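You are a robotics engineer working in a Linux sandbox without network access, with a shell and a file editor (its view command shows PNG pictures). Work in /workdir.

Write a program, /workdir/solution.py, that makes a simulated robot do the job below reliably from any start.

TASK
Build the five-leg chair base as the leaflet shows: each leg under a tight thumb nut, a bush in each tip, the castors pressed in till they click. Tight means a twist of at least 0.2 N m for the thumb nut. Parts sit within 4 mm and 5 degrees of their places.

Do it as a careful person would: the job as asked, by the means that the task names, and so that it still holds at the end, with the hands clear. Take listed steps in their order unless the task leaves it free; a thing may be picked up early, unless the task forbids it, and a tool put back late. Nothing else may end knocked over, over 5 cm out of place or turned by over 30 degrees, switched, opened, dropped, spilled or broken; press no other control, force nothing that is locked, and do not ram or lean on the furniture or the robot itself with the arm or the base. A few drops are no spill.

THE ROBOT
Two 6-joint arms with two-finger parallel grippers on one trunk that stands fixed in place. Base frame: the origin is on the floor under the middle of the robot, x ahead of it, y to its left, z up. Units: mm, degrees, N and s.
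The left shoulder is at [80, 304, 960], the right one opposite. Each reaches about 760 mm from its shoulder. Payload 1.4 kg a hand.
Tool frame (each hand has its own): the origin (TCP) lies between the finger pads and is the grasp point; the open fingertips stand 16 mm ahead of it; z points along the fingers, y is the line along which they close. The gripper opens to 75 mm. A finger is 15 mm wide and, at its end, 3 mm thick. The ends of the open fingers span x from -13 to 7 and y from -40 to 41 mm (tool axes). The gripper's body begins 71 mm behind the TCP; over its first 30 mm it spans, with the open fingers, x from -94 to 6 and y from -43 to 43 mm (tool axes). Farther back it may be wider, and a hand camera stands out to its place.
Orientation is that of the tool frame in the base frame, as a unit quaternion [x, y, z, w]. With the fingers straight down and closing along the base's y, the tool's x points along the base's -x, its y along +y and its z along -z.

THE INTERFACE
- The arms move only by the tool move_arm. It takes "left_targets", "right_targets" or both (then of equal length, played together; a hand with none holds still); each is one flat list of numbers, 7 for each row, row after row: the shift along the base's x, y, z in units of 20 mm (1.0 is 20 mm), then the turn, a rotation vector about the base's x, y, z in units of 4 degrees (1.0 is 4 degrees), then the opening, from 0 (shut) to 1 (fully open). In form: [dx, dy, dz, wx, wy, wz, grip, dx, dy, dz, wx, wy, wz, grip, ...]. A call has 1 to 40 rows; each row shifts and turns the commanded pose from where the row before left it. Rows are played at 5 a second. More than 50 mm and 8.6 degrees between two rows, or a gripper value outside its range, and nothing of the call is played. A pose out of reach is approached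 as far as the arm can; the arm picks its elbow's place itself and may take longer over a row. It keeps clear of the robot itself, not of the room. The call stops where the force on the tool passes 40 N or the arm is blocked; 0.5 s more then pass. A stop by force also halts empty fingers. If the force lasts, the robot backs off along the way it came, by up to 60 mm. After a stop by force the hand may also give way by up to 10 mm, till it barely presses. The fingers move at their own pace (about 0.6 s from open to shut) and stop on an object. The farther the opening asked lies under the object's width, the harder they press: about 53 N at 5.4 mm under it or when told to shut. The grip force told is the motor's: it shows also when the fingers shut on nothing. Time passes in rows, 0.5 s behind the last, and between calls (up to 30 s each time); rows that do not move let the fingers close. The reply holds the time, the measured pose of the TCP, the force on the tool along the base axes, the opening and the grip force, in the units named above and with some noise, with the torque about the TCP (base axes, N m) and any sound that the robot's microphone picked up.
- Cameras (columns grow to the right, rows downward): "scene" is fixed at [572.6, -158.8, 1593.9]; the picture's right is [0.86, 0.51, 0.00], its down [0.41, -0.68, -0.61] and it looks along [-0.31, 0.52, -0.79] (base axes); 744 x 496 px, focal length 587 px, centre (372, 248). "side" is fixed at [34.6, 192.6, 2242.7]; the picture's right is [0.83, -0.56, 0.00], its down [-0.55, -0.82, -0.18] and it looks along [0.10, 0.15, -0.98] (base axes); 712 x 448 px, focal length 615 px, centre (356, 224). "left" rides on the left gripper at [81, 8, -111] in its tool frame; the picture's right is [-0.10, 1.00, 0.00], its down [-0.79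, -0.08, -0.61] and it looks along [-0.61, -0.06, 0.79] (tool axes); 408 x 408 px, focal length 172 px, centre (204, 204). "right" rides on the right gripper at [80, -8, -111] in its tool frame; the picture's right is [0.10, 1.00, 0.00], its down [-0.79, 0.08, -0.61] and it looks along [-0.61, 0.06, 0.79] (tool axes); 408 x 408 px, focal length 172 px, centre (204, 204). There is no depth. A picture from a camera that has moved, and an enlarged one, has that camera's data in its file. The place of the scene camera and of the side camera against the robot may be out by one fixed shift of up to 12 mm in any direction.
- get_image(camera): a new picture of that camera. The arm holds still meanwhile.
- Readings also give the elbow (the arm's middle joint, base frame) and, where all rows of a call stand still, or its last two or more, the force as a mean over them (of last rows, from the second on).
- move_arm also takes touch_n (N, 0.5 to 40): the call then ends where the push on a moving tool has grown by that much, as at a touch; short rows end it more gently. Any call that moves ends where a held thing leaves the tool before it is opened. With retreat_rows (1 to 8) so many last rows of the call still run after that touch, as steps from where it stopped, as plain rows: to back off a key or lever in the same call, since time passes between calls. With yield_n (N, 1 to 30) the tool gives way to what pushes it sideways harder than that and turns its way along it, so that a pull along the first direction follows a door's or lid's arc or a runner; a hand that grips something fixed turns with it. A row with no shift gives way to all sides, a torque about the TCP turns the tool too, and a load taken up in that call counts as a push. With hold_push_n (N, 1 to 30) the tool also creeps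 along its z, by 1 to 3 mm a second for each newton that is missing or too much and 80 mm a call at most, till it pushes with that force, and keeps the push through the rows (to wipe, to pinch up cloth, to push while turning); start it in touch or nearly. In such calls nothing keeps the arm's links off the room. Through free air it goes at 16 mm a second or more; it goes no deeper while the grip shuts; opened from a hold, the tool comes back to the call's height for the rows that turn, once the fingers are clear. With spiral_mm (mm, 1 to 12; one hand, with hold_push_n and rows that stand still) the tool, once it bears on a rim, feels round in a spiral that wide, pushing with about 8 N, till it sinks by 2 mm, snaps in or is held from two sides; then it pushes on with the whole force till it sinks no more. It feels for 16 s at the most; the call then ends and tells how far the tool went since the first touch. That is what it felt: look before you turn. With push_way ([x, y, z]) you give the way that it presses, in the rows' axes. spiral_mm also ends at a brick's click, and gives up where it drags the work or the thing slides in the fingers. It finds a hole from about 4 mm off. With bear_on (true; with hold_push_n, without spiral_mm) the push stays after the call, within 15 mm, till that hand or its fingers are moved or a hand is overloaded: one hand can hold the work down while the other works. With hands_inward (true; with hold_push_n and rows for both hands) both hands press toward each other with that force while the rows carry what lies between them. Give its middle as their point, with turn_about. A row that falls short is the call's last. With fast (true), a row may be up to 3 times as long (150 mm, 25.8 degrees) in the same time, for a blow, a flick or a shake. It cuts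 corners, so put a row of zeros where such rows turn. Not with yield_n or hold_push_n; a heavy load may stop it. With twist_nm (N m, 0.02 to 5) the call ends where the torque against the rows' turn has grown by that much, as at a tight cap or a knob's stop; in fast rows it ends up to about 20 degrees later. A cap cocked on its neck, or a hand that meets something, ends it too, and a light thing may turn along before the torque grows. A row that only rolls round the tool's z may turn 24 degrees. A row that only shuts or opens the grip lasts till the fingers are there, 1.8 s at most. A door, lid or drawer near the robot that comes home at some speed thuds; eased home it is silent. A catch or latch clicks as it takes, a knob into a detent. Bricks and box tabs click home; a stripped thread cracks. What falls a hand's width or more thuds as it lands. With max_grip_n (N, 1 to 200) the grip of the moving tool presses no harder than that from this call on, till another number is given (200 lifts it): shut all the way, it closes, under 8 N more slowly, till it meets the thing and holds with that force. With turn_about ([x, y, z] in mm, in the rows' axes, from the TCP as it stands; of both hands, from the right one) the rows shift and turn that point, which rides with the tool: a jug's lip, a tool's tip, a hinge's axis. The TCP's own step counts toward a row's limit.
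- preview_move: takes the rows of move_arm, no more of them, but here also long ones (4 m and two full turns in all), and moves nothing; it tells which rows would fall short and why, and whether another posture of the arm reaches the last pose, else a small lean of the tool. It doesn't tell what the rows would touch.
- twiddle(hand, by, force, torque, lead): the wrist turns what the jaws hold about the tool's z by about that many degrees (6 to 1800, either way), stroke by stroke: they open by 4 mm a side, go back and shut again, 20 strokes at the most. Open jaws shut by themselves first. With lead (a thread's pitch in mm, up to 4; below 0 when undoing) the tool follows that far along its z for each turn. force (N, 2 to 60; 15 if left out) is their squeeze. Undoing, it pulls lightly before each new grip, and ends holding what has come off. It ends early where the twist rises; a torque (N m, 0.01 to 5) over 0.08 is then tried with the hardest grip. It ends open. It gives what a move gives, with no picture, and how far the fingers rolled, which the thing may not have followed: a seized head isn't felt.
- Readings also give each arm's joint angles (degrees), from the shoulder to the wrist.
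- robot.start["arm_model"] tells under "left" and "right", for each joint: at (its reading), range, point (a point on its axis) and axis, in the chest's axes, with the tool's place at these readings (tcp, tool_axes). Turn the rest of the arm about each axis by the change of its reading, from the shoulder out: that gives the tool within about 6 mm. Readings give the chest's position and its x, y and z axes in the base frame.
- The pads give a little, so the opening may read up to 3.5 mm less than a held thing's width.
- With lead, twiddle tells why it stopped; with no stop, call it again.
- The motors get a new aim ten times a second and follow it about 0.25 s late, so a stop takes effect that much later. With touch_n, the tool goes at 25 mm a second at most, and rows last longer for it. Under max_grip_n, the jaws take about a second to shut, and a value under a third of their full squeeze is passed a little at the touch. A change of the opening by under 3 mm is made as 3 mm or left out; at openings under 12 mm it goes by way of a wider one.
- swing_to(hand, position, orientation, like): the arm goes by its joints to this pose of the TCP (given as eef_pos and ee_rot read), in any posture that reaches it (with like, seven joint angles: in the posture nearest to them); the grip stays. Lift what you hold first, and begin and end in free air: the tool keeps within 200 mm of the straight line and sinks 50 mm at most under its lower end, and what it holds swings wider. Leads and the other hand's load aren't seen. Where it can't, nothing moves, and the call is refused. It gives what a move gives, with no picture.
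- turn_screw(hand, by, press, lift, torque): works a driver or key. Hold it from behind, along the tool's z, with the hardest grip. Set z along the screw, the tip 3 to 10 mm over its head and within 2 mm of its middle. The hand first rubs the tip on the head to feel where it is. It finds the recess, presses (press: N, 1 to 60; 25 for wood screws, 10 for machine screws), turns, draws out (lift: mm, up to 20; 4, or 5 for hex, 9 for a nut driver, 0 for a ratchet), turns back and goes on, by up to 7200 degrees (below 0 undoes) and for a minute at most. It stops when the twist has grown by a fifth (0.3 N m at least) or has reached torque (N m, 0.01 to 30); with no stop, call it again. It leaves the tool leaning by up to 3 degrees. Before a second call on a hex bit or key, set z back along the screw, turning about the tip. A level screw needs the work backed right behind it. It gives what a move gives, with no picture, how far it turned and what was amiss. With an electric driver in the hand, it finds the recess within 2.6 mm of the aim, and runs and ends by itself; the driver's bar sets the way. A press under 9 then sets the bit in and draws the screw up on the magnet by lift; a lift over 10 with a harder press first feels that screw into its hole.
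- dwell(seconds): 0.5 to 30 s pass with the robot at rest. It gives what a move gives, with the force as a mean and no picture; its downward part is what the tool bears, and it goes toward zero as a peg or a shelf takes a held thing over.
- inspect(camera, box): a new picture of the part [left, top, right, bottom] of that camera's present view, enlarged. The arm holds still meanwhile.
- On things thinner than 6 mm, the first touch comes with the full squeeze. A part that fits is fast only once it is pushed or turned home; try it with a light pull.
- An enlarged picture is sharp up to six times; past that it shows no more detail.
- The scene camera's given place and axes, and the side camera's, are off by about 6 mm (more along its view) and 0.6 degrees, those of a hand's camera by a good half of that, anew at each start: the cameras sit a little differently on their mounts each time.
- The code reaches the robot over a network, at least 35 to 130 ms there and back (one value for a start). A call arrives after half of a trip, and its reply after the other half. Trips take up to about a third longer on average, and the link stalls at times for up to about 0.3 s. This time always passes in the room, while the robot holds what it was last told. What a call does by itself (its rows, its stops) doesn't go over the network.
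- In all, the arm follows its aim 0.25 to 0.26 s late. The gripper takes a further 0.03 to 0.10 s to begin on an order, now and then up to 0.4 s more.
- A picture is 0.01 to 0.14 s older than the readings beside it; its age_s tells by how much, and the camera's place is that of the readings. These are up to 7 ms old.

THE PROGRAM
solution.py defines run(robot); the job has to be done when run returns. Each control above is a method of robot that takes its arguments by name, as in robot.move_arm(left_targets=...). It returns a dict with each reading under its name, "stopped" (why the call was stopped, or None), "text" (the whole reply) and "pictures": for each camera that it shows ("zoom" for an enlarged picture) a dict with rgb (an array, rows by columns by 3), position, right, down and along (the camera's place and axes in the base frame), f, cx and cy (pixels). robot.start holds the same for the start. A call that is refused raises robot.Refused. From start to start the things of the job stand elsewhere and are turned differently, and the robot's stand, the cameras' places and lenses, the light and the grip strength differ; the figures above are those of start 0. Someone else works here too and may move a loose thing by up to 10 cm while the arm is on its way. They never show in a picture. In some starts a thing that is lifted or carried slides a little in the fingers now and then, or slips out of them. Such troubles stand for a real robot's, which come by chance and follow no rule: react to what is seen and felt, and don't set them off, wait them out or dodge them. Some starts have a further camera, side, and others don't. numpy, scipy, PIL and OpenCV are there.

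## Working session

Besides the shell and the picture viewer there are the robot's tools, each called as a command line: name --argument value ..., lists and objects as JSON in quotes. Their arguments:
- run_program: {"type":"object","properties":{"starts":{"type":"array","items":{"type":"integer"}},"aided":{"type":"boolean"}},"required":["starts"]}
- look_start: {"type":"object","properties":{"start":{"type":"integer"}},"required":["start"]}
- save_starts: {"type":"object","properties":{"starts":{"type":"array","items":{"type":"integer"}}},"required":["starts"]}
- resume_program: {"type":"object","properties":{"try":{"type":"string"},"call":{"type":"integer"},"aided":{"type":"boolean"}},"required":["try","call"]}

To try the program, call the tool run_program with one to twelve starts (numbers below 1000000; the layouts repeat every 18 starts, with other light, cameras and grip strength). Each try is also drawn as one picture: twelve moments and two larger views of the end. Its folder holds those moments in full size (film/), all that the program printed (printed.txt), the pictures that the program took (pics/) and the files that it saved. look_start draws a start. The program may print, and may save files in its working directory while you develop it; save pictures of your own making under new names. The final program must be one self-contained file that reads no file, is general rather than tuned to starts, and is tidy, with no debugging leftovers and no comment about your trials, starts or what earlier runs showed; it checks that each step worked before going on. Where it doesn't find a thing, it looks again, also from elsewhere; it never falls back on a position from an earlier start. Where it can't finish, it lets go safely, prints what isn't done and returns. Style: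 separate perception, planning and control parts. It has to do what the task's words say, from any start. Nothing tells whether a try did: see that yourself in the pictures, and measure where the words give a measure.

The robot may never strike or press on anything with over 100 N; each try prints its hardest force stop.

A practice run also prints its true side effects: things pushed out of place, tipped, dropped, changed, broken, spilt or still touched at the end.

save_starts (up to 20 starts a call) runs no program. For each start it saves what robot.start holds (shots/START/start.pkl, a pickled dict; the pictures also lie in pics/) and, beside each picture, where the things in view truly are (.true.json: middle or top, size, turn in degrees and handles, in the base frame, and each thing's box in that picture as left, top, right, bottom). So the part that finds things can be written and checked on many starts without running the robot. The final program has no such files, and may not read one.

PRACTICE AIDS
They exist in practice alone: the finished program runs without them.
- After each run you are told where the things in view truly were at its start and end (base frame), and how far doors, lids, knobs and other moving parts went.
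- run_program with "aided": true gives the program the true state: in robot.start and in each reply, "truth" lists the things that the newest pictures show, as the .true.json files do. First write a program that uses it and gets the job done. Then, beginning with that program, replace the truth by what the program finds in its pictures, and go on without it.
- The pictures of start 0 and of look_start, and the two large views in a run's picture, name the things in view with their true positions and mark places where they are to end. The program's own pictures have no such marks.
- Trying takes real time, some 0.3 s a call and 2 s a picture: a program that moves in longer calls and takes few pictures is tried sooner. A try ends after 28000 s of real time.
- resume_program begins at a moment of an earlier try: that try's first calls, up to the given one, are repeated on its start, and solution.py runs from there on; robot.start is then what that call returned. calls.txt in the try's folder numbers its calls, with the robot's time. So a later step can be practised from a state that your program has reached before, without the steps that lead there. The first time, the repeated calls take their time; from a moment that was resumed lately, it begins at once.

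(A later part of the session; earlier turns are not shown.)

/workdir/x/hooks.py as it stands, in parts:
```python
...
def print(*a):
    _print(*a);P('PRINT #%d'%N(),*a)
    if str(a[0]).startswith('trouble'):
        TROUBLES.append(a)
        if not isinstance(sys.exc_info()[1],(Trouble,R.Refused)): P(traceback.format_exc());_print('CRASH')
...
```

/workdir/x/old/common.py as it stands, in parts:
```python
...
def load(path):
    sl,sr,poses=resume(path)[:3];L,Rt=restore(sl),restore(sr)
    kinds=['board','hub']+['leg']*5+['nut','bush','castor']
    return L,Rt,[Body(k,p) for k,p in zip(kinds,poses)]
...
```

```bash
cd /workdir && cat m/70_looking.py m/45_scene.py
```

```text
# =============================================================================
# Control: moving the cameras about and keeping the scene up to date
# =============================================================================

PARKINGS = [{"left": 55, "right": -55}, {"left": 105, "right": -55}, {"left": 5, "right": -100}]
# Poses from which an arm learns its errors: reach, swing, height, roll, tilt, way of the tilt.
TOUR = [(340, 0, 210, 0, 0, 0), (380, 22, 160, -70, 0, 0), (400, -18, 160, 70, 0, 0), (440, 0, 140, 20, 30, 0),
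        (360, 12, 160, -30, 25, -90), (300, -12, 190, 40, 20, 90), (450, 0, 120, -60, 0, 0),
        (560, -8, 170, 0, 35, 0), (330, 0, 120, 0, 0, 0)]
TILE = 300.0
CLOSE_REACHES = (10, 7, 5, 3, 2, 2)


def close_ups(kind, pose):
    """The middles and radii of the close looks that tell the pose of a part."""
    if kind == "leg":
        return [(transform(pose, [x, 0, LEG_HEIGHT / 2]), 34) for x in (LEG_HOLE, LEG_SOCKET)]
    return [(transform(pose, MIDDLES[kind]), SIZES[kind] + 12)]


class Workshop:
    """The robot with its arms and cameras, and what it knows of the scene."""

    def __init__(self, robot):
        pictures = robot.start["pictures"]
        self.robot = robot
        self.arms = {side: Arm(robot, side, pictures[side]) for side in MIRROR}
        self.fixed = {name: (Lens(picture), Camera(stated_camera_pose(picture)))
                      for name, picture in pictures.items() if name not in MIRROR}
        self.parking, self.parked, self.scene = PARKINGS[0], set(), None

    # ---- getting about

    def travel(self, arm, tool, grip=None, rest=2):
        """Takes the tool to a pose by a free route, while the other arm keeps out of the way."""
        self.park(*[other for other in self.arms.values() if other is not arm])
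        if arm.side in self.parked:
            self.parked.remove(arm.side)
            arm.anchor()            # a stop of the other arm sets the commands of both anew
        self._drive(arm, tool, grip, rest)
        arm.venture = tool

    def park(self, *arms):
        for arm in arms:
            if arm.side not in self.parked:
                self._drive(arm, hand_pose(arm.side, 240, self.parking[arm.side], 1010, tilt=5), None, 0)
                self.parked.add(arm.side)

    def _drive(self, arm, tool, grip, rest):
        arm.correction, arm.aim, arm.venture = np.eye(4), np.zeros(3), None
        goal = arm.joints_for(tool)
        if self.scene is None:
            path = joint_line(arm.joints, goal)
        else:
            path = plan_route(arm.errors, arm.joints, goal, arm.points(), self.scene.relief())
        arm.go(path, grip, rest)

    # ---- first finding the work

    def fixed_view(self, name, picture=None):
        """A view of a fixed camera in which the arms are hidden."""
        picture = picture or self.robot.get_image(camera=name)["pictures"][name]
        return self.hide_arms(View(picture, self.fixed[name][1]))

    def hide_arms(self, view, but=None):
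        for arm in self.arms.values():
            for corners in arm_hulls(arm.errors.links(arm.joints)) * (arm is not but):
                view.hide(corners, 5)
        return view

    def locate(self):
        """Finds the hub, the board and the leaflet, parking the arms elsewhere if they hide them."""
        for self.parking in PARKINGS:
            self.parked.clear()
            self.park(*self.arms.values())
            views = [self.fixed_view(name) for name in self.fixed]
            found = [(view, *find_hub(view)) for view in views]
            view, hub, fit = max(found, key=lambda entry: entry[2].hits[entry[1]])
            if fit.support() > 0.6 and fit.seen[hub] > 250:
                board, fit = find_board(view, hub)
                if fit.support() > 0.5:
                    break
        else:
            raise Trouble("the hub and its board were not found")
        board.pose = board.pose @ turn_z(180 * (heading(board.pose[:3, 0]) ** 2 > 110 ** 2))
        hub.pose = shift(z=board.position[2] - hub.position[2]) @ hub.pose
        for other in views:
            if other is not view:
                find_camera(other, [board, hub], loosely(15, 1.5) ** 2)
        self.scene = Scene(board, hub, find_leaflet(views, board))

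    def calibrate(self, arm, target):
        """Learns an arm's errors from its camera's views of the board and the hub."""
        scene, good = self.scene, 0
        away = target - shoulder(arm.side)
        for number, (reach, swing, height, *turns) in enumerate(TOUR * 2):
            again = number >= len(TOUR)
            if again and good >= 7:
                break
            lean = np.clip((length(away[:2]) - 450) / 8, 0, 25) * (reach < 500)
            height += scene.level + 40 * again
            tool = hand_pose(arm.side, reach + 5 * lean, heading(away) + swing, height, *turns)
            tool = nudge(np.r_[0, 0, 0, lean * unit(np.cross(away, UP))], tool[:3, 3]) @ tool
            if scene.relief().gap(tool, arm.points(), 30) < 10:
                continue
            self.travel(arm, tool, FULL_OPENING, 3)
            good += self._sight(arm)
        if good < 4:
            raise Trouble(f"the {arm.side} hand's camera does not make out the board")

    def _sight(self, arm):
        picture, errors, hub = arm.picture(), arm.errors, self.scene.hub
        view = View(picture, Camera(errors.mount()))
        fit = Fit([view], [Body("fingers", np.eye(4), finger_shape(arm.width))], {view.camera: loosely(6, 1)})
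        if fit.support() > 0.7:
            errors.learn(np.full(6, np.nan), np.zeros(6), view.camera.pose, fit.covariance(view.camera))
        view, bodies, screens = arm.view(picture), [self.scene.board, hub], [self.scene.mount]
        self.hide_arms(view, but=arm)
        fit = find_camera(view, bodies, errors.camera_covariance(arm.joints, arm.sense), screens)
        if fit.support() < 0.5 or sum(fit.seen.values()) < 80:
            return False
        fit = Fit([view], bodies, {view.camera: loosely(5, 1), hub: sliding(0.5, 0.1)}, (4, 3, 2, 2), screens)
        errors.learn(arm.joints, arm.sense, view.camera.pose, fit.covariance(view.camera))
        return True

    def get_ready(self):
        self.locate()
        scene, (left, right) = self.scene, self.arms.values()
        self.calibrate(left, scene.hub.position)
        scene.mount.pose = left.errors.foot()
        scene.settle()
        right.errors.values[:3] = left.errors.values[:3]
        self.calibrate(right, transform(scene.board.pose, [-60, -290, 0]))

    # ---- finding the parts

    def tiles(self):
        """Middles of squares that cover the board and the table round it, the likeliest first."""
        places = [(x, y, 0) for y in (-170, -450, 320, 80) for x in (180, -110)]
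        return list(transform(self.scene.board.pose, places))

    def survey(self, centres, half=TILE / 2, distance=380.0, asides=(-17, 17), thorough=False):
        """Finds the loose parts in squares round the centres, from the fixed cameras and the nearer hand's."""
        views = []
        self.park(*self.arms.values())
        for centre, (name, (lens, camera)) in itertools.product(centres, self.fixed.items()):
            box = lens.box_round(transform(inverse(camera.pose), centre), 1.36 * half)
            if box:
                views.append(self.fixed_view(name, self.robot.inspect(camera=name, box=box)["pictures"]["zoom"]))
        for centre, aside in itertools.product(centres, asides):
            arm = min(self.arms.values(), key=lambda arm: length(centre - shoulder(arm.side)))
            tool = lookout(arm, centre, distance, aside, self.scene.relief())
            if tool is not None:
                self.travel(arm, tool, FULL_OPENING)
                wide = self.observe(arm)[0]
                views.append(arm.look_at(centre, 1.15 * half, wide.camera) or wide)
        for centre in centres:
            find_parts(views, self.scene, centre, half, thorough)
        self.scene.drop_phantoms()
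        self.scene.surveyed = True

    # ---- close looks

    def register(self, arm, views, free=None, screens=(), reaches=(8, 6, 4, 3, 2, 2)):
        """Fits the hand's camera and the free bodies to its views."""
        scene, free, camera = self.scene, free or {}, views[0].camera
        freedom = {camera: np.linalg.cholesky(arm.errors.camera_covariance(arm.joints, arm.sense)), **free}
        bodies, hub_before = list({body: None for body in [scene.board, scene.hub, *free]}), scene.hub.pose
        fit = Fit(views, bodies, freedom, reaches, [scene.mount, *scene.bodies(), *screens])
        scene.carry(scene.hub.pose @ inverse(hub_before), but=bodies)
        arm.correct(camera)
        return fit

    def observe(self, arm, free=None, spots=()):
        """Takes a wide view and close ones of the spots, and fits the camera and the free bodies to them."""
        views = arm.looks(spots)
        self.register(arm, views[:1], free)
        if spots:
            self.register(arm, views, free, reaches=CLOSE_REACHES)
        return views

    def recheck(self, arm, part):
        """Looks at a loose part from close by and notes what is truly there; tells whether it is this part."""
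        scene, before = self.scene, part.pose
        free = {part: sliding(4, 0 if stands(part.kind, part.pose) else 5)}
        views = self.observe(arm, free, [(middle(part), SIZES[part.kind] + 12)])
        views = views if part.kind == "leg" else views[-1:]
        scene.loose.remove(part)
        screens = [scene.mount, *scene.bodies()]
        found = refit(views, part, screens)
        if found.support < 0.7:
            floor = Relief(scene.level - BOARD_THICKNESS).plus([scene.board])
            place = transform(before, [LEG_HOLE, 0, 0] if part.kind == "leg" else MIDDLES[part.kind])
            other = identify(views, np.r_[place[:2], floor.top(place)], floor, screens)
            if other and other.merit > 1.15 * found.merit + 5:
                found = other
        if not believable(found, screens):
            return False
        if found.kind == part.kind:
            part.pose, part.merit, part.support = found.pose, max(part.merit, found.merit), found.support
            found = part
        scene.loose.append(found)
        return found is part

    def measure_hold(self, arm, least_support=0.45, guesses=(), spots=()):
        """Notes how the part lies in the fingers; returns the views, with the part hidden in them."""
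        kind, screens = arm.load.kind, self.scene.bodies()
        views = arm.looks(spots or close_ups(kind, arm.load_pose))
        part = held_part(views, kind, arm.tool, list(guesses) or [arm.hold], screens)
        if part.support < least_support:
            raise Trouble(f"the {kind} does not show in the fingers")
        if part.support > 0.45:
            arm.hold = inverse(arm.tool) @ part.pose
        return [view.without(Body(kind, arm.load_pose)) for view in views]

    # ---- looks at the hub and its seats

    def watch_seat(self, arm, kind, place):
        """Looks closely at a seat and at the part over it or in it, and corrects the arm's pose by that seat."""
        scene, seat = self.scene, self.scene.seat(kind, place)
        if arm.load:
            rim, spots = transform(seat, TIPS[kind]) + ENTRY[kind] * UP, close_ups(kind, arm.load_pose)
            if kind != "leg":
                spots = [((rim + arm.load_pose[:3, 3]) / 2 + 5 * UP * (kind in ROUND), 32)] + spots * (kind == "castor")
            views, screens = self.measure_hold(arm, spots=spots), []
        else:
            views, screens = arm.looks(close_ups(kind, seat)), [Body(kind, seat)]
        self.register(arm, views[:1], {scene.hub: sliding(2, 1)}, screens)
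        fit = self._fit_bearers(arm, views, kind, place, screens)
        bearer = scene.fitted[BEARERS[kind][-1], place] if BEARERS[kind] else scene.hub
        if max(fit.support(scene.hub), fit.support(bearer)) < 0.5:
            self.relocate_hub(arm)
            raise Trouble("the hub is not where it was")
        if arm.load and fit.seen[bearer] > 40 and fit.support(bearer) < 0.28:
            raise Trouble(f"the {bearer.kind} does not show under the {kind}")
        return views

    def _fit_bearers(self, arm, views, kind, place, screens):
        """Fits the hub and the parts that bear a seat; how far these lie off their places is put down to the arm."""
        scene, camera = self.scene, views[0].camera
        bearers = [scene.fitted[other, place] for other in BEARERS[kind]]
        on_hub = [inverse(scene.hub.pose) @ body.pose for body in bearers]
        searched = bearers and arm.load and len(views) > 1
        way = find_shift(views[1], bearers, []) if searched else np.zeros(3)
        for body in bearers:
            body.pose = shift(*way) @ body.pose
        free = {scene.hub: sliding(2, 1), **{body: sliding(1.5, body.kind == "leg") for body in bearers}}
        fit = self.register(arm, views, free, screens, CLOSE_REACHES[2 * bool(searched):])
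        found = scene.seat(kind, place)[:3, 3]
        for body, pose in zip(bearers, on_hub):
            body.pose = scene.hub.pose @ pose
        camera.pose = shift(*scene.seat(kind, place)[:3, 3] - found) @ camera.pose
        arm.correct(camera)
        return fit

    def examine(self, arm, kind, place):
        """Notes what the empty hand's camera shows in a seat: a fitted part, a loose one, or none."""
        scene, key = self.scene, (kind, place)
        scene.fitted.pop(key, None)
        scene.loose = [part for part in scene.loose if part.kind != kind or scene.place_under(kind, part.pose) != place]
        part = occupant(self.watch_seat(arm, kind, place), scene, kind, place)
        home = scene.is_home(kind, place, part.pose)
        if part.support < (0.4 if home and key in scene.fast else 0.55):
            return None
        if home and (key in scene.fast or kind in ("leg", "bush")):
            scene.fit(part, place)
        else:
            scene.loose.append(part)
        return part

    def visit(self, kind, place):
        """Examines a seat from one side and, unless its part is home, from the other."""
        scene, arm = self.scene, self.arms["left"]
        if any((other, place) not in scene.fitted for other in BEARERS[kind]):
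            return
        for aside in (22, -22):
            tool = lookout(arm, transform(scene.seat(kind, place), MIDDLES[kind]), 260, aside, scene.relief())
            if tool is not None:
                self.travel(arm, tool, FULL_OPENING)
                self.examine(arm, kind, place)
            if (kind, place) in scene.fitted:
                return
        if not any(scene.place_under(kind, part.pose) == place for part in scene.supply(kind)):
            scene.fast.discard((kind, place))
            if kind == "castor":
                self.visit("bush", place)

    def relocate_board(self):
        """Follows the board, if the fixed cameras show that it has been moved."""
        self.park(*self.arms.values())
        board, views = self.scene.board, [self.fixed_view(name) for name in self.fixed]
        x, y, turn = grid(*[np.arange(-60, 61, 6.0)] * 2, np.arange(-10, 10.1, 1.0))
        found, fit = best_of(views, "board", board.pose @ shift(x, y) @ turn_z(turn), sliding(6, 1), 3,
                             self.scene.assembly() + self.scene.loose)
        if fit.support() > 0.5 and length(found.points() - board.points()).max() > 5:
            self.scene.move_board(found.pose)

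    def relocate_hub(self, arm):
        """Finds the hub again from the hand above it, first near where it is thought to be."""
        scene, hub, view = self.scene, self.scene.hub, arm.look()
        for steps in (np.arange(-30, 31, 5.0), np.arange(-120, 121, 7.5)):
            x, y, turn = grid(steps, steps, np.arange(-35, 36, 1.5))
            poses = shift(x, y) @ hub.pose @ turn_z(turn)
            found, fit = best_of([view], "hub", poses, sliding(8, 3), 4, scene.loose)
            if fit.support() > (0.4 if scene.fitted else 0.55):
                scene.carry(found.pose @ inverse(hub.pose))
                return self.observe(arm, {hub: sliding(3, 2)})
        raise Trouble("the hub does not show")


# =============================================================================
# Perception: what is known of the work place
# =============================================================================

PLACES = range(5)
SPOKES = turn_z(72.0 * np.array(PLACES))
BEARERS = {"leg": (), "nut": (), "bush": ("leg",), "castor": ("leg", "bush")}
# The point of a part that meets the stud or enters the hole first.
TIPS = {"leg": np.array([LEG_HOLE, 0, 0]), "nut": np.zeros(3), "bush": np.zeros(3), "castor": -CASTOR_STEM * UP}
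# How far above its seat a part meets the stud or the rim.
ENTRY = {"leg": STUD_TOP - CHANNEL_FLOOR, "nut": STUD_TOP - CHANNEL_FLOOR - LEG_HEIGHT, "bush": BUSH_BODY,
         "castor": CASTOR_STEM}
# How far a part in its seat may be shifted along and turned about the axes at its tip.
PLAY = {"leg": [0.7, 0.7, 1, 0.5, 0.5, 1.5], "nut": [0.6, 0.6, 2, 0.5, 0.5, 0], "bush": [0.6, 0.6, 2, 1, 1, 0],
        "castor": [0.6, 0.6, 2, 1, 1, 5]}


class Scene:
    """The fixtures, the parts that lie about, and those that are fitted (by kind and place)."""

    def __init__(self, board, hub, leaflet):
        self.board, self.hub, self.leaflet = board, hub, leaflet
        self.mount = Body("mount", np.eye(4))
        self.loose, self.fitted = [], {}
        self.fast = set()           # the nuts that were felt tight and the castors that clicked
        self.shunned = []           # parts as they were to be put down where something unseen was in the way
        self.surveyed = False
        self.settle()

    @property
    def level(self):
        return self.board.position[2]

    def settle(self):
        """Maps the things that do not move."""
        self.ground = Relief(self.level - BOARD_THICKNESS).plus(
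            [self.board, self.leaflet, self.mount, Body("offside", self.board.pose)])

    def assembly(self):
        return [self.hub, *self.fitted.values()]

    def bodies(self):
        return [self.board, *self.assembly(), *self.loose]

    def relief(self, without=()):
        """The heights of all but the given bodies; before the survey, all lies under a blanket."""
        relief = self.ground.plus([body for body in self.assembly() + self.loose if body not in without])
        if not self.surveyed:
            relief.heights = np.maximum(relief.heights, self.level + 90)
        return relief

    def seat(self, kind, place):
        """The pose in which a part of this kind is to end at that place."""
        spoke = self.hub.pose @ SPOKES[place]
        if kind == "leg":
            return spoke @ shift(STUD_RADIUS - LEG_HOLE, 0, CHANNEL_FLOOR)
        if kind == "nut":
            return spoke @ shift(STUD_RADIUS, 0, CHANNEL_FLOOR + LEG_HEIGHT)
        if kind == "bush":
            return self.fitted["leg", place].pose @ shift(LEG_SOCKET, 0, LEG_HEIGHT - BUSH_BODY)
        return shift(*self.fitted["bush", place].position + BUSH_HEIGHT * UP) @ turn_z(heading(spoke[:3, 0]))

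    def offset(self, kind, place, pose):
        """Where the tip of a part with this pose is, from where it is to end."""
        return transform(pose, TIPS[kind]) - transform(self.seat(kind, place), TIPS[kind])

    def swing(self, kind, place, pose):
        """How far a part with this pose is turned about the upright from its seat; a round one never is."""
        return (kind not in ROUND) * wrap(heading(pose[:3, 0]) - heading(self.seat(kind, place)[:3, 0]))

    def is_home(self, kind, place, pose):
        """Whether a part with this pose is at its place; a castor that has clicked is, however its wheels trail."""
        clicked = kind == "castor" and (kind, place) in self.fast
        turn = np.hypot(angle_between(pose[:3, 2], UP), 0 if clicked else self.swing(kind, place, pose))
        return length(self.offset(kind, place, pose)) < 2.6 + clicked and turn < 3.5 + clicked

    def fit(self, part, place):
        """Notes a part as fitted, with the swing with which it was seen as far as its seat allows."""
        seat, swing = self.seat(part.kind, place), self.swing(part.kind, place, part.pose)
        swing = np.clip(swing, -1.5, 1.5) if part.kind == "leg" else swing
        part.pose = about_upright(transform(seat, TIPS[part.kind]), swing) @ seat
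        self.fitted[part.kind, place] = part

    def place_under(self, kind, pose):
        """The open place in whose seat a part with this pose stands, if there is one."""
        for place in self.open_places(kind):
            offset = self.offset(kind, place, pose)
            if length(offset[:2]) < 3.5 and offset[2] < ENTRY[kind] + 2 and pose[2, 2] > 0.97:
                return place
        return None

    def is_on_table(self, points):
        """Which points are over the part of the table where things of the job may lie."""
        x, y, _ = np.moveaxis(transform(inverse(self.board.pose), points), -1, 0)
        return (x > -BOARD_HALF[0] - 45) & (y < BOARD_HALF[1] + 12)

    def overhangs(self, hubs):
        """How far each socket lies beyond the board's edge, for one or many poses of the hub."""
        sockets = transform(inverse(self.board.pose) @ hubs, transform(SPOKES, [SOCKET_RADIUS, 0, 0]))
        return (abs(sockets[..., :2]) - BOARD_HALF).max(-1)

    def open_places(self, kind):
        """The places that lack a part of this kind and have what must be there before it."""
        before = ORDER[:ORDER.index(kind)]
        return [place for place in PLACES if (kind, place) not in self.fitted
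                and all((other, place) in self.fitted for other in before)]

    def missing(self, kind):
        """How many parts of this kind are nowhere known."""
        return len(PLACES) - sum(body.kind == kind for body in self.bodies())

    def lacks_parts(self):
        return any(self.missing(kind) > 0 for kind in ORDER)

    def supply(self, kind):
        """The loose parts of a kind; of too many, the most clearly seen."""
        parts = sorted((part for part in self.loose if part.kind == kind), key=lambda part: -part.merit)
        return parts[:len(parts) + self.missing(kind)]

    def drop_phantoms(self):
        """Forgets faintly seen parts of which there would be too many."""
        self.loose = [part for part in self.loose if part.support > 0.72 or part in self.supply(part.kind)]

    def carry(self, motion, but=()):
        """Moves the hub and all that is fitted to it."""
        for body in self.assembly():
            if body not in but:
                body.pose = motion @ body.pose

    def move_board(self, pose):
        """Gives the board another pose, and takes along all that is on it."""
        motion, on_board = pose @ inverse(self.board.pose), Relief(0.0).plus([self.board])
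        for body in [self.board] + [part for part in self.loose if on_board.top(middle(part)) > 0]:
            body.pose = motion @ body.pose
        self.carry(motion)
        self.settle()


def occupant(views, scene, kind, place):
    """The part of this kind that best explains the views of a seat, be it home or not."""
    seat = scene.seat(kind, place)
    tip, poses = transform(seat, TIPS[kind]), seat[None]
    if kind == "leg":
        yaw, pitch = grid(np.arange(-30, 31, 3.0), np.arange(0, 10, 3.0))
        poses = about_upright(tip, yaw) @ seat @ shift(LEG_SOCKET) @ turn_y(pitch) @ shift(-LEG_SOCKET)
    if kind == "castor":
        poses = about_upright(tip, np.arange(0, 360, 6.0)) @ seat
    rough = best_rated(views[1:] or views, kind, poses, np.outer(np.arange(0, ENTRY[kind] + 1, 1.5), UP))
    home, *others = (fit_part(views if kind == "leg" else views[1:] or views, kind, pose,
                              hinged(pose @ shift(*TIPS[kind]), pose[:3, 3], PLAY[kind]), scene.bodies())
                     for pose in (seat, *rough))
    other = most_telling(others)
    return other if other.merit > home.merit + 6 else home
```

```bash
cd /workdir && cat x/hooks.py | head -150; cat tr.py jl.py
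```

```text
_print=print
class Cap(BaseException): pass
TROUBLES=[]
def print(*a):
    _print(*a);P('PRINT #%d'%N(),*a)
    if str(a[0]).startswith('trouble'):
        TROUBLES.append(a)
        if not isinstance(sys.exc_info()[1],(Trouble,R.Refused)): P(traceback.format_exc());_print('CRASH')
def f1(v): return '['+' '.join('%.1f'%x for x in np.ravel(v))+']'
def gd(arm,T):
    q=arm.errors.joints_for(T);return '%s t%.0f J5%+.0f J6%+.0f el%.0f'%(arm.side[0],angle_between(T[:3,2],-UP),q[4]-90,q[5],q[2])
def desc(p): return '%s %s t%.0f %.0f/%.2f'%(p.kind,middle(p).round().astype(int),angle_between(p.pose[:3,2],UP),p.merit,p.support)
def around(cls,name):
    def deco(f):
        old=getattr(cls,name) if cls else globals()[name]
        def new(*a,**k): return f(old,*a,**k)
        setattr(cls,name,new) if cls else globals().__setitem__(name,new)
    return deco
@around(None,'choose_move')
def _(old,scene,arms,kind,places):
    checkpoint(JOB)
    if R.last['time_s']-R.start['time_s']>TMAX or len(TROUBLES)>=TRMAX: raise Cap()
    m=old(scene,arms,kind,places)
    P('MOVE',type(m).__name__,*([desc(m.part),'c%.0f'%getattr(m,'cost',0),gd(m.arm,m.tools[0]),'op%.0f'%m.opening] if m else []));return m
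@after(Workshop,'survey')
def _(r,W,c,*a,**k):
    S=W.scene;P('survey #%d'%N(),len(c),'missing',[S.missing(k) for k in ORDER],'weak',[desc(p) for p in S.loose if p.support<.68])
    if HARD and not hasattr(S,'skip'):
        S.skip=[]
        for kind in ORDER:
            parts=S.supply(kind);pl=Planner(S,list(W.arms.values()),kind,[],False) if 0 else None
            def hard(p):
                d=min(length((middle(p)-shoulder(s))[:2]) for s in MIRROR)
                odd=0 if kind=='leg' and p.pose[2,2]>.9 else 150*(angle_between(p.pose[:3,2],UP)>(60 if kind=='castor' else 20))
                return d+odd+300*(d>640)
            S.skip+=sorted(parts,key=hard)[:max(len(parts)-len(ONLY),0)]
@around(Scene,'supply')
def _(old,S,kind):
    parts=old(S,kind)
    if sys._getframe(2).f_code.co_name!='choose_move': return parts
    return [p for p in parts if p not in getattr(S,'skip',())] or parts
@around(Workshop,'register')
def _(old,W,arm,views,free=None,*a,**k):
    b={x:x.pose for x in(free or{})};t=arm.tool;fit=old(W,arm,views,free,*a,**k)
    LAST[:]=[views,'cam%s '%f1(difference(arm.tool,t))+' '.join('%s %.2f%s'%(x.kind,fit.support(x),f1(difference(x.pose,p)[[0,1,2,5]])) for x,p in b.items())]
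    return fit
@after(Workshop,'observe')
def _(views,W,arm,*a,**k):
    if SNAP: snap('obs',views,W.scene.bodies())
@around(Workshop,'_fit_bearers')
def _(old,W,arm,views,kind,place,screens):
    t=arm.tool;fit=old(W,arm,views,kind,place,screens)
    if arm.load:
        if SNAP: snap('seat',views,W.scene.bodies()+[Body(kind,arm.load_pose)])
        P('  seat #%d'%N(),place,'corr',f1(difference(arm.tool,t)[:3]),'off',f1(W.scene.offset(kind,place,arm.load_pose)),LAST[1])
    return fit
@after(Scene,'move_board')
def _(r,S,pose): P('BOARD MOVED',f1(pose[:3,3]))
LAST=[]
@around(Workshop,'recheck')
def _(old,W,arm,part):
    p=part.pose;r=old(W,arm,part);P('  recheck #%d'%N(),r,'%.2f'%part.support,f1(difference(part.pose,p)),LAST[1] if VERB else '');return r
@around(None,'held_part')
def _(old,views,kind,tool,holds,screens):
    p=old(views,kind,tool,holds,screens)
    if SNAP: snap('held',views,[p]+screens)
    P('  held #%d %.2f'%(N(),p.support),f1(difference(inverse(tool)@p.pose,holds[0])),'tilt%.0f'%angle_between(p.pose[:3,2],UP));return p
@around(None,'occupant')
def _(old,views,scene,kind,place):
    p=old(views,scene,kind,place)
    if SNAP: snap('occ',views,[p]+scene.bodies())
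    P('  occupant #%d'%N(),kind,place,'%.2f'%p.support,'home' if scene.is_home(kind,place,p.pose) else 'NOT',f1(np.r_[scene.offset(kind,place,p.pose),difference(p.pose,scene.seat(kind,place))[3:]]),LAST[1] if VERB else '');return p
MISS=[]
@after(Arm,'approach')
def _(r,arm,*a,**k): MISS.append(f1(r))
def misses(): s=' '.join(MISS);MISS.clear();return s
@around(Arm,'lower')
def _(old,arm,*a):
    MISS.clear()
    try: return old(arm,*a)
    finally: P('  lower #%d'%N(),misses())
@after(Handler,'grasp')
def _(r,F,pick): P('  grasp','w%.1f/%.1f'%(pick.arm.width,pick.width),*([f1(difference(pick.arm.hold,pick.hold))] if r else['replan']))
@after(Planner,'destination')
def _(r,pl,arm,*a): P('  dest',r[0],*([r[1][:3,3].round(),'t%.0f'%angle_between(r[1][:3,2],UP),gd(arm,r[1]@inverse(arm.hold))] if r[1] is not None else []))
HS=[]
@after(Arm,'go_on')
def _(r,arm): HS.append(arm.tool@arm.hold if arm.hold is not None else None)
@around(Seating,'_gives_way')
def _(old,F):
    HS.clear();o=F.offset();r=old(F)
    P('  peck #%d'%N(),'IN' if r else '--','aside',f1(F.aside[:2]),'at',f1(o),'h',*['%.1f'%F.scene.offset(F.kind,F.place,h)[2] for h in HS],'end',f1(F.offset()[:2]),'Fz%.0f el%.0f'%(F.arm.force[2],F.arm.joints[2]),misses());return r
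@after(Seating,'_sink')
def _(r,F,h,force,stirs): P('  sink #%d h%.1f'%(N(),r),f1(np.r_[F.offset()[:2],difference(F.arm.tool,F.goal(0))[3:]]),'Fz%.0f'%F.arm.force[2])
@around(Handler,'drag')
def _(old,F,d):
    p=d.part.pose;MISS.clear()
    try: old(F,d)
    finally: P('  drag plan',f1(d.tools[-1,:2,3]-d.tools[0,:2,3]),'went',f1(difference(d.part.pose,p)),misses())
TW=[]
@after(Screwing,'_stroke')
def _(r,F,*a): TW.append('%.2f'%F.arm.moment[2])
@around(Screwing,'_tighten')
def _(old,F):
    P('  strokes',*TW);TW.clear();n=len(R.log);s=F.arm.side
    try: old(F)
    finally: P('  tighten',*['%.2f/%.0f'%(r[s+'_moment'][2],r[s+'_joint angles'][6]) for _,_,r in R.log[n+2:] if 'left_moment' in r])
@around(Seating,'_press')
def _(old,F):
    n=len(R.log);s=F.arm.side
    try: return old(F)
    finally: P('  press',f1(F.offset()),*['%.0f/%.1f'%(r[s+'_contact_force'][2],r[s+'_eef_pos'][2]) for _,_,r in R.log[n:] if 'left_moment' in r])
@around(Handler,'shift_hub')
def _(old,F,arm,way):
    n=len(R.log);h=F.scene.hub.pose;checkpoint(JOB)
    try: old(F,arm,way)
    finally: P('hub',f1(way),f1(difference(F.scene.hub.pose,h)),*['%.0f,%.0f/%.0f,%.0f'%(length(r['left_contact_force'][:2]),r['left_contact_force'][2],r['left_eef_pos'][0],r['left_eef_pos'][2]) for _,_,r in R.log[n:] if r.get('left_finger_force',0)>20])
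def truths(W):
    T={}
    if 'truth' not in R.start: return
    for name,(lens,cam) in W.fixed.items():
        for k in range(5):
            box=lens.box_round(transform(inverse(cam.pose),transform(W.scene.hub.pose@turn_z(72*k),[110,0,40])),120)
            if box:
                for t in R.inspect(camera=name,box=box)['truth']: T[t['name'],tuple(t['centre'])]=t
    dump('truth.pkl',list(T.values()))
import sys
VERB=0;RESUME=None;ONLY=None;HARD=False;TMAX=5000;TRMAX=10;SNAP=True
@around(Scene,'open_places')
def _(old,S,kind):
    if not ONLY: return old(S,kind)
    if not hasattr(S,'only'):
        order=np.argsort([-length(transform(S.hub.pose@turn_z(72*k),[188,0,0])-shoulder('left')) for k in PLACES]);S.only=[order[k] for k in ONLY]
    return [p for p in old(S,kind) if p in S.only]
def main(R):
    global JOB,BASE
    try:
        if RESUME:
            import glob
            BASE=RESUME[1];JOB=undump(glob.glob(f'/workdir/runs/{RESUME[0]}/ck_{RESUME[1]}.pkl')[0]);JOB.scene.settle()
            if not JOB.scene.fitted: JOB.place_hub(7)
            JOB.work()
        else:
            JOB=Job(R);JOB.do()
    except (Trouble,R.Refused) as t: print('gave up',t)
    except Cap: print('capped')
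    JOB.finish();truths(JOB.shop)
@around(None,'find_parts')
def _(old,views,scene,centre,half,thorough=False):
    b=list(scene.loose);t=time.process_time();old(views,scene,centre,half,thorough)
import sys,re
run=sys.argv[1];pat=sys.argv[2];n=int(sys.argv[3]) if len(sys.argv)>3 else 99
L=open(f'/workdir/runs/{run}/out.txt').read().split('\n');blocks=[[]]
for l in L:
    if l.startswith('CK'): blocks.append([])
    blocks[-1].append(l)
k=0
for b in blocks:
    ck=b[0].split()[1] if b and b[0].startswith('CK') else '0'
    if (re.fullmatch(r'\d+-\d+',pat) and int(pat.split('-')[0])<=int(ck)<=int(pat.split('-')[1])) or (not re.fullmatch(r'\d+-\d+',pat) and re.search(pat,'\n'.join(b))):
        print('\n'.join(x[:190].rstrip().replace('.0 ',' ').replace('.0]',']') for x in b if x));k+=1
        if k>=n: break
import pickle,sys,numpy as np,glob
np.set_printoptions(precision=1,suppress=True,linewidth=250)
d=glob.glob('runs/'+sys.argv[1]+'*')[0];log=pickle.load(open(d+'/log.pkl','rb'));base=int(sys.argv[4]) if len(sys.argv)>4 else 0
s=sys.argv[5] if len(sys.argv)>5 else 'left'
for n in range(int(sys.argv[2]),int(sys.argv[3])+1):
    name,k,r=log[n-base]
    if 'time_s' not in r or name in('get_image','inspect'): print(n,name);continue
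    t=np.reshape(k.get(s+'_targets',np.zeros(7)),(-1,7))
    print(n,len(t),'d',(t[:,:6].sum(0)*[20,20,20,4,4,4]),'p',np.array(r[s+'_eef_pos']),'q',np.array(r[s+'_joint angles']),'F',np.round(r[s+'_contact_force']).astype(int),(r['stopped'] or '')[15:50])
```

```bash
cd /workdir && for s in 109 111 112 113 115 117 119 120 123; do echo == $s; grep -E "press|MOVE castor|PRINT" runs/053_start$s/out.txt | tail -42 | cut -c1-170 | grep -E "press|PRINT" | tail -25; done 2>&1 | head -170
```

```text
== 109
PRINT #484 trouble: the nut is not where it was
  press [-0.4 0.4 -0.5] 10/847.5 16/844.7 23/843.1 -2/848.4
  press [0.4 1.2 -1.3] 9/839.6 17/838.5 24/837.5 -1/838.9
  press [3.2 1.1 -1.0] 10/829.2 2/830.3 -0/831.0 -1/831.0
  press [-0.5 0.4 1.8] 9/842.2 16/841.6 4/841.8 0/842.4 -1/842.6
== 111
PRINT #143 trouble: the leg slipped out of the fingers
  press [0.2 1.1 0.3] 10/840.3 16/838.9 22/835.7 0/840.9
  press [-0.7 1.6 0.2] 10/840.7 16/838.7 -1/841.0
  press [-0.3 2.7 -0.1] 8/834.7 3/837.5 -1/838.7 4/834.4 -1/837.5 -2/838.0
  press [-0.3 3.1 1.3] 11/838.6 2/841.2 0/842.9 1/843.2
  press [2.0 1.0 2.4] 11/839.4 16/838.8 22/838.1 3/839.8 0/840.9 4/838.8 1/839.7 0/839.9
== 112
PRINT #669 trouble: the nut did not follow the fingers
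PRINT #1057 trouble: the bush does not find its way in
  press [-2.2 -1.2 0.7] 11/844.3 16/842.5 23/838.9 28/833.2 -1/846.1
  press [0.6 0.3 1.3] 10/843.8 16/842.0 1/845.2
  press [-3.9 0.4 1.5] 2/850.3 -0/851.5 3/849.5 0/851.6 4/846.3 0/849.6 -0/849.9
PRINT #1291 trouble: the castor does not sit at its place
PRINT #1328 trouble: the hand met something on its way down
  press [-5.1 2.0 1.4] 2/851.4 -1/852.2 1/849.1 -0/852.0 2/847.9 -0/852.5 0/841.3 0/850.0 -3/850.4
  press [-0.6 0.0 0.2] 9/842.6 15/842.6 22/841.8 27/840.5 -0/842.3
== 113
  press [-0.4 0.1 1.9] 10/843.9 18/842.6 24/840.4 -5/844.7
  press [1.0 0.3 -0.2] 11/841.9 16/840.8 23/838.5 -2/841.5
  press [-1.1 0.4 0.1] 1/833.1 0/834.3 1/830.9 1/833.1 -0/833.3
  press [1.1 0.6 0.3] 9/843.7 17/842.6 20/838.6 5/843.0 1/844.9 8/840.9 2/843.2 -1/843.1
PRINT #1179 trouble: the castor slipped out of the fingers
  press [-0.3 1.3 -0.4] 11/836.0 2/838.0 -1/839.1 4/837.1 -1/839.3 4/833.2 -0/837.7 0/838.3
== 115
PRINT #172 trouble: the leg slipped out of the fingers
PRINT #243 trouble: the leg slipped out of the fingers
  press [-0.3 0.9 1.6] 11/843.8 17/842.2 23/839.0 28/833.9 -2/844.6
  press [-0.4 1.3 1.5] 9/844.8 17/843.1 23/839.1 0/846.3
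  press [-11.5 6.2 6.8] 2/849.6 -1/850.6 1/848.8 -1/850.5 4/846.0 -0/850.5 5/844.4 1/854.9 1/853.7
PRINT #1150 trouble: the castor does not sit at its place
  press [-0.8 -1.6 0.2] 1/849.5 -1/850.5 2/849.0 -0/850.8 2/844.8 -1/849.0 -1/849.3
  press [-0.9 0.5 1.3] 8/840.4 16/839.7 21/838.7 4/840.1 -1/840.9 0/840.9
PRINT #1595 not done: 1 of the 5 places lack their bush
PRINT #1595 not done: 1 of the 5 places lack their castor
== 117
PRINT #137 trouble: the leg is not where it was
  press [0.4 1.2 1.5] 12/845.6 17/843.8 22/840.6 -2/846.8
  press [0.6 -1.3 1.3] 10/844.9 16/843.6 23/840.9 28/836.3 -0/845.5
  press [-1.0 0.9 1.6] 11/840.4 0/843.6 -2/844.8 4/841.0 -0/843.3 -0/843.5
  press [-0.9 1.5 -0.0] 2/845.1 0/846.3 2/843.2 -1/846.4 2/841.6 0/845.1 -2/845.1
  press [0.7 0.1 1.1] 9/840.9 16/840.3 22/839.3 6/841.0 1/842.2 6/840.2 0/841.0 -1/841.2
== 119
PRINT #170 trouble: the leg is not where it was
PRINT #702 trouble: the right arm was stopped in row 4 (right hand): the force on the tool passed its limit at 40 N (the readings are from after the stop); the commanded 
PRINT #721 trouble: the right arm was stopped in row 3 (right hand): the force on the tool passed its limit at 40 N (the readings are from after the stop); the commanded 
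PRINT #740 trouble: the right arm was stopped in row 4 (right hand): the force on the tool passed its limit at 40 N (the readings are from after the stop); the commanded 
PRINT #758 trouble: the nut is not where it was
PRINT #777 trouble: the right arm was stopped in row 3 (right hand): the force on the tool passed its limit at 40 N (the readings are from after the stop); the commanded 
PRINT #796 trouble: the right arm was stopped in row 3 (right hand): the force on the tool passed its limit at 40 N (the readings are from after the stop); the commanded 
  press [0.4 0.8 0.8] 11/842.8 16/841.3 22/838.3 -2/843.3
  press [-0.7 0.4 -0.4] 8/843.8 16/842.5 24/840.3 -1/843.8
  press [-1.2 1.0 1.1] 10/841.2 4/844.1 -1/845.9 3/842.8 -1/844.4 -2/844.6
  press [-1.1 -1.1 0.2] 1/845.0 -1/845.9 2/843.2 -2/845.8 3/842.1 0/844.6 -0/844.9
  press [1.9 1.7 -0.4] 9/839.8 15/838.9 21/838.0 0/840.1
== 120
PRINT #242 trouble: the leg slipped out of the fingers
  press [-1.1 0.3 0.7] 9/846.4 16/844.2 24/842.8 1/847.0
  press [0.4 1.2 0.3] 9/842.7 17/841.8 23/839.7 27/834.5 -2/843.1
  press [-0.7 0.9 2.0] 10/841.3 4/844.4 -0/845.9 3/841.6 -1/844.5 -0/845.0
  press [-2.7 -0.4 0.1] 9/842.3 15/842.1 20/840.6 -0/842.2
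  press [-0.7 0.5 1.6] 2/845.4 0/846.9 3/844.0 1/847.0 2/841.3 -1/845.7 -2/845.8
== 123
PRINT #280 trouble: the leg does not show in the fingers
PRINT #965 trouble: the bush is not where it was
  press [1.5 0.7 -0.3] 10/841.0 17/839.7 -2/840.0
  press [2.0 -0.4 1.2] 10/841.7 18/841.5 23/839.5 -2/841.4
  press [-0.7 0.6 0.5] 10/835.0 2/834.8 -0/835.6 1/835.8
  press [0.4 0.1 -1.0] 1/832.3 -1/833.2 2/830.9 -1/832.2 -1/832.3
  press [0.7 0.0 -0.4] 8/850.2 15/849.5 22/847.6 -3/850.2
```

```bash
cd /workdir && python tr.py 053_start115 'castor does not sit' | cut -c1-200; python jl.py 053_start115 1132 1149; python - <<'E'
import pickle
log=pickle.load(open('/workdir/runs/053_start115/log.pkl','rb'))
for n in range(1134,1147):
    name,k,r=log[n]
    if name=='move_arm' and r['stopped']: print(n,r['stopped'], '|', r['text'][:600]);print()
E
```

```text
CK 1107 t2544 cpu290
MOVE Pick castor [309  22 766] t36 164/0.88 c16 l t4 J5+1 J6+23 el99 op67
  recheck #1112 True 0.92 [-0.5 0.2 0.4 0.3 -0.1 -0]
  lower #1113 [1 1.1 -0.5]
  grasp w48.3/48.6 [1.2 0 0.3 0 0.1 0]
  held #1117 0.97 [-0.6 -0.3 -0.6 0.3 -0.3 -0.3] tilt35
  dest 4 [618. 173. 792.] t0 l t40 J5-16 J6-18 el69
  held #1122 0.95 [-0.1 0 0.1 -0 0.2 0] tilt1
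  seat #1122 4 corr [-0.9 0.8 -0] off [-4.6 6.2 44.5] cam[0 0.2 -0 -0 -0 -0] hub 1.00[0.4 0.1 0 -0] leg 0.94[-0.5 0.7 0 -0.2] bush 0.86[0 0.3 0 0]
  held #1126 0.93 [-0 0 0 0 -0.1 0] tilt1
  seat #1126 4 corr [-0.7 0.5 -0.2] off [-1.5 1.4 46.8] cam[0.2 -0.1 -0.2 -0 0 -0] hub 1.00[0.3 0.2 0 -0.1] leg 0.95[-0.4 0.4 0 -0.2] bush 0.86[0.1 0 0 0]
  lower #1127 [-0.3 0.4 0.2]
  held #1130 0.95 [-0.1 -0 0.1 -0.1 -0 -0] tilt1
  held #1133 0.98 [0 0 0.1 0 -0.1 0] tilt2
  peck #1133 IN aside [0.6 -0.4] at [0.2 -0 23.4] h 16.8 5.2 end [-0.3 0.8] Fz2 el65
  sink #1133 h5.1 [-0.3 0.8 1.6 1.1 1.7] Fz2
  sink #1136 h0.6 [-1.6 -0.3 0 -0 -0.1] Fz6
  !! move_arm #1137 stopped in row 9 (left hand): the arm was blocked; the commanded pose is now the measured one []
  !! move_arm #1139 stopped in row 12 (left hand): the arm was blocked; the commanded pose is now the measured one []
  !! move_arm #1141 stopped in row 13 (left hand): the arm was blocked; the commanded pose is now the measured one []
  !! move_arm #1143 stopped in row 10 (left hand): the arm was blocked; the commanded pose is now the measured one []
  press [-11.5 6.2 6.8] 2/849.6 -1/850.6 1/848.8 -1/850.5 4/846 -0/850.5 5/844.4 1/854.9 1/853.7
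  occupant #1150 castor 4 0.91 NOT [1.7 -1.4 2.3 3 5 -0.7]
PRINT #1150 trouble: the castor does not sit at its place
  occupant #1160 castor 4 0.19 home [-0.6 -0.2 1.3 0.5 -0.2 0.7]
  occupant #1163 castor 4 0.35 NOT [0.9 0.1 6.3 -0.9 0.9 1.8]
  occupant #1166 bush 4 0.48 NOT [0.9 -1.1 3.3 1 1.3 0]
  occupant #1169 bush 4 0.58 NOT [0.7 0.2 7 0.2 1.2 0]
  find [616.1 174.4] False cpu2 []
survey #1179 1 missing [0, 0, 0, 1] weak ['bush [620 173 796] t1 43/0.58']
  find [616.1 174.4] True cpu28 ['castor [641 157 820] t32 84/0.58']
survey #1189 1 missing [0, 0, 0, 0] weak ['bush [620 173 796] t1 43/0.58', 'castor [641 157 820] t32 84/0.58']
1132 get_image
1133 inspect
1134 3 d [-0.7  6.5  1.6  0.2  0.9 -2.4] p [631.6 148.5 850.5] q [ 12.1  52.4   0.   64.8  24.2  75.6 -18. ] F [-12   1   0] 
1135 3 d [-7.9  2.7 -0.2 -1.9 -0.7  0.5] p [631.3 149.7 850.4] q [ 11.4  51.    0.   68.4  20.3  73.5 -18.1] F [11 -2  2] 
1136 3 d [ -7.4   0.4 -28.8   1.1   3.5   0.6] p [630.2 147.9 848.2] q [ 11.6  51.1   0.   68.7  20.   73.6 -17.7] F [-5  2  6] 
1137 9 d [-63.5  25.5 -49.1   5.1  15.4   1.8] p [630.4 150.5 849.6] q [ 11.4  50.9   0.   68.6  20.3  73.7 -17.6] F [-2 -1  2] 9 (left hand): the arm was blocked;
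1138 1 d [0. 0. 0. 0. 0. 0.] p [630.6 149.9 850.6] q [ 11.5  50.8   0.   68.6  20.2  73.7 -17.6] F [-5  1 -1] 
1139 12 d [-139.6   46.1 -125.5   10.1   34.5    3.5] p [629.8 151.3 848.8] q [ 11.4  50.8   0.   69.   20.1  73.9 -17.5] F [-2  0  1] 12 (left hand): the arm was blocked
1140 1 d [0. 0. 0. 0. 0. 0.] p [630.3 150.2 850.5] q [ 11.4  50.7   0.   68.9  20.   73.7 -17.6] F [-4  1 -1] 
1141 14 d [-201.9   64.5 -147.1   14.3   48.3    4.2] p [627.4 152.9 846. ] q [ 11.3  50.9   0.   69.1  20.5  73.7 -17.6] F [4 0 4] 13 (left hand): the arm was blocked
1142 1 d [0. 0. 0. 0. 0. 0.] p [630.6 151.1 850.5] q [ 11.3  50.6   0.   69.1  19.8  73.7 -17.3] F [-3  1  0] 
1143 16 d [-260.9   80.8 -151.3   18.7   61.3    4.6] p [613.6 161.4 844.4] q [ 11.2  49.4   0.   70.4  23.9  75.6 -17.4] F [ 6 -3  5] 10 (left hand): the arm was blocked
1144 1 d [0. 0. 0. 0. 0. 0.] p [620.  158.1 854.9] q [ 11.3  48.9   0.   70.   22.9  75.3 -17.5] F [ 2 -1  1] 
1145 3 d [ 16.6 -13.5   3.9  -2.2  -3.7  -1.9] p [622.  153.6 853.7] q [ 11.5  49.4   0.   69.7  22.1  74.7 -17.5] F [-13   2   1] 
1146 2 d [-8.2  5.7  5.5  1.   1.3  1. ] p [622.5 153.9 854.6] q [ 11.5  49.3   0.   69.6  22.3  74.8 -17.5] F [ 2 -1 -1] 
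1147 3 d [ 0.4  0.3  0.9  0.1 -0.1  0.1] p [622.5 153.6 854.6] q [ 11.5  49.3   0.   69.6  22.3  74.8 -17.5] F [ 0  0 -1] 
1148 9 d [ 0.9  0.3 71.3 -0.3 -1.7 -0.2] p [621.5 154.5 906.1] q [ 11.5  46.6   0.   62.6  32.1  74.8 -17.5] F [-1  1 -4] 
1149 get_image
1137 stopped in row 9 (left hand): the arm was blocked; the commanded pose is now the measured one | time_s: 2598.3
left_eef_pos: [630.4, 150.5, 849.6]
left_ee_rot: [0.28, 0.888, -0.114, 0.347]
left_contact_force: [-1.6, -0.6, 2.1]
left_moment: [0.02, 0.06, 0.01]
left_grip_width: 48.3
left_finger_force: 55.7
left_joint angles: [11.4, 50.9, 0.0, 68.6, 20.3, 73.7, -17.6]
left_elbow: [279.8, 254.9, 1126.9]
right_eef_pos: [192.8, -495.0, 1019.8]
right_ee_rot: [0.463, 0.886, -0.011, 0.039]
right_contact_force: [0.2, 1.3, 0.0]
right_moment: [0.01, 0.02, 0.03]
right_grip_width: 64.4
right_finger_force: 0.0
right_joint angles: [-56.3, -1.9, 0.0, 96.8, 80.5, 88.9, -1.1]
right_elbow: [66.2, -309.2, 122

1139 stopped in row 12 (left hand): the arm was blocked; the commanded pose is now the measured one | time_s: 2602.7
left_eef_pos: [629.8, 151.3, 848.8]
left_ee_rot: [0.279, 0.889, -0.113, 0.346]
left_contact_force: [-2.1, 0.0, 0.9]
left_moment: [0.03, 0.03, 0.01]
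left_grip_width: 48.3
left_finger_force: 55.4
left_joint angles: [11.4, 50.8, 0.0, 69.0, 20.1, 73.9, -17.5]
left_elbow: [280.0, 255.9, 1126.9]
right_eef_pos: [192.9, -494.9, 1019.6]
right_ee_rot: [0.463, 0.886, -0.011, 0.039]
right_contact_force: [0.4, 0.0, -0.3]
right_moment: [-0.01, 0.01, -0.01]
right_grip_width: 64.4
right_finger_force: 0.2
right_joint angles: [-56.3, -1.9, 0.0, 96.8, 80.5, 88.9, -1.1]
right_elbow: [66.2, -309.2, 

1141 stopped in row 13 (left hand): the arm was blocked; the commanded pose is now the measured one | time_s: 2606.6
left_eef_pos: [627.4, 152.9, 846.0]
left_ee_rot: [0.278, 0.89, -0.115, 0.341]
left_contact_force: [4.0, -0.2, 3.7]
left_moment: [0.1, -0.02, 0.02]
left_grip_width: 48.3
left_finger_force: 55.7
left_joint angles: [11.3, 50.9, 0.0, 69.1, 20.5, 73.7, -17.6]
left_elbow: [280.0, 255.9, 1126.9]
right_eef_pos: [193.0, -494.8, 1019.6]
right_ee_rot: [0.462, 0.886, -0.011, 0.04]
right_contact_force: [0.3, 0.5, 0.1]
right_moment: [-0.01, -0.04, -0.03]
right_grip_width: 64.4
right_finger_force: 0.1
right_joint angles: [-56.3, -1.9, 0.0, 96.8, 80.5, 88.9, -1.1]
right_elbow: [66.2, -309.2, 12

1143 stopped in row 10 (left hand): the arm was blocked; the commanded pose is now the measured one | time_s: 2610.0
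left_eef_pos: [613.6, 161.4, 844.4]
left_ee_rot: [0.271, 0.904, -0.102, 0.314]
left_contact_force: [5.9, -2.8, 4.6]
left_moment: [0.06, 0.04, 0.02]
left_grip_width: 48.3
left_finger_force: 56.0
left_joint angles: [11.2, 49.4, 0.0, 70.4, 23.9, 75.6, -17.4]
left_elbow: [276.0, 256.9, 1131.9]
right_eef_pos: [193.1, -494.8, 1019.6]
right_ee_rot: [0.462, 0.886, -0.011, 0.04]
right_contact_force: [-0.5, -0.5, -0.5]
right_moment: [-0.01, -0.01, 0.04]
right_grip_width: 64.4
right_finger_force: 0.0
right_joint angles: [-56.2, -1.9, 0.0, 96.8, 80.5, 88.9, -1.1]
right_elbow: [66.2, -309.2,
```

```bash
cd /workdir && python tr.py 053_start119 'right arm was stopped|nut is not where' | cut -c1-200 | head -70
```

```text
CK 698 t1688 cpu198
MOVE Pick nut [733 -70 742] t0 67/0.72 c42 r t51 J5+3 J6+2 el27 op44
  !! move_arm #699 stopped in row 27 (right hand): the force on the tool passed its limit at 40 N (the readings are from after the stop); the commanded pose is now the measured one []
  !! move_arm #701 stopped in row 4 (right hand): the force on the tool passed its limit at 40 N (the readings are from after the stop); the commanded pose is now the measured one []
PRINT #702 trouble: the right arm was stopped in row 4 (right hand): the force on the tool passed its limit at 40 N (the readings are from after the stop); the commanded pose is now the meas
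  find [709.2 -75.9] False cpu3 []
survey #717 1 missing [0, 0, 0, 0] weak ['castor [ 576 -277  757] t102 100/0.65', 'nut [733 -70 742] t0 62/0.64']
CK 717 t1732 cpu212
MOVE Pick nut [733 -70 742] t0 62/0.64 c69 r t51 J5+3 J6+2 el27 op44
  !! move_arm #718 stopped in row 20 (right hand): the force on the tool passed its limit at 40 N (the readings are from after the stop); the commanded pose is now the measured one []
  !! move_arm #720 stopped in row 3 (right hand): the force on the tool passed its limit at 40 N (the readings are from after the stop); the commanded pose is now the measured one []
PRINT #721 trouble: the right arm was stopped in row 3 (right hand): the force on the tool passed its limit at 40 N (the readings are from after the stop); the commanded pose is now the meas
  find [707 -73.2] False cpu3 []
survey #736 1 missing [0, 0, 0, 0] weak ['castor [ 576 -277  757] t102 100/0.65', 'nut [734 -70 742] t0 60/0.63']
CK 736 t1779 cpu225
MOVE Pick nut [734 -70 742] t0 60/0.63 c69 r t51 J5+3 J6+2 el27 op44
  !! move_arm #737 stopped in row 20 (right hand): the force on the tool passed its limit at 40 N (the readings are from after the stop); the commanded pose is now the measured one []
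  !! move_arm #739 stopped in row 4 (right hand): the force on the tool passed its limit at 40 N (the readings are from after the stop); the commanded pose is now the measured one []
PRINT #740 trouble: the right arm was stopped in row 4 (right hand): the force on the tool passed its limit at 40 N (the readings are from after the stop); the commanded pose is now the meas
  find [704.7 -76.4] False cpu3 []
survey #755 1 missing [0, 0, 0, 0] weak ['castor [ 576 -277  757] t102 100/0.65', 'nut [734 -70 742] t0 60/0.63']
CK 755 t1826 cpu239
MOVE Pick nut [734 -70 742] t0 60/0.63 c68 r t51 J5+3 J6+2 el27 op44
  recheck #758 False 0.63 [1.6 -4.3 0 0 0 0]
PRINT #758 trouble: the nut is not where it was
  find [711.7 -72.2] False cpu3 ['nut [734 -70 742] t0 65/0.66']
survey #773 1 missing [0, 0, 0, 0] weak ['castor [ 576 -277  757] t102 100/0.65', 'nut [734 -70 742] t0 65/0.66']
CK 773 t1871 cpu254
MOVE Pick nut [734 -70 742] t0 65/0.66 c76 r t51 J5+3 J6+2 el27 op44
  !! move_arm #774 stopped in row 20 (right hand): the force on the tool passed its limit at 40 N (the readings are from after the stop); the commanded pose is now the measured one []
  !! move_arm #776 stopped in row 3 (right hand): the force on the tool passed its limit at 40 N (the readings are from after the stop); the commanded pose is now the measured one []
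PRINT #777 trouble: the right arm was stopped in row 3 (right hand): the force on the tool passed its limit at 40 N (the readings are from after the stop); the commanded pose is now the meas
  find [710 -74.7] False cpu4 []
survey #792 1 missing [0, 0, 0, 0] weak ['castor [ 576 -277  757] t102 100/0.65', 'nut [734 -70 742] t0 59/0.61']
CK 792 t1918 cpu268
MOVE Pick nut [734 -70 742] t0 59/0.61 c77 r t51 J5+3 J6+2 el27 op44
  !! move_arm #793 stopped in row 20 (right hand): the force on the tool passed its limit at 40 N (the readings are from after the stop); the commanded pose is now the measured one []
  !! move_arm #795 stopped in row 3 (right hand): the force on the tool passed its limit at 40 N (the readings are from after the stop); the commanded pose is now the measured one []
PRINT #796 trouble: the right arm was stopped in row 3 (right hand): the force on the tool passed its limit at 40 N (the readings are from after the stop); the commanded pose is now the meas
  find [708 -72.9] False cpu2 []
survey #811 1 missing [0, 0, 0, 0] weak ['castor [ 576 -277  757] t102 100/0.65']
```

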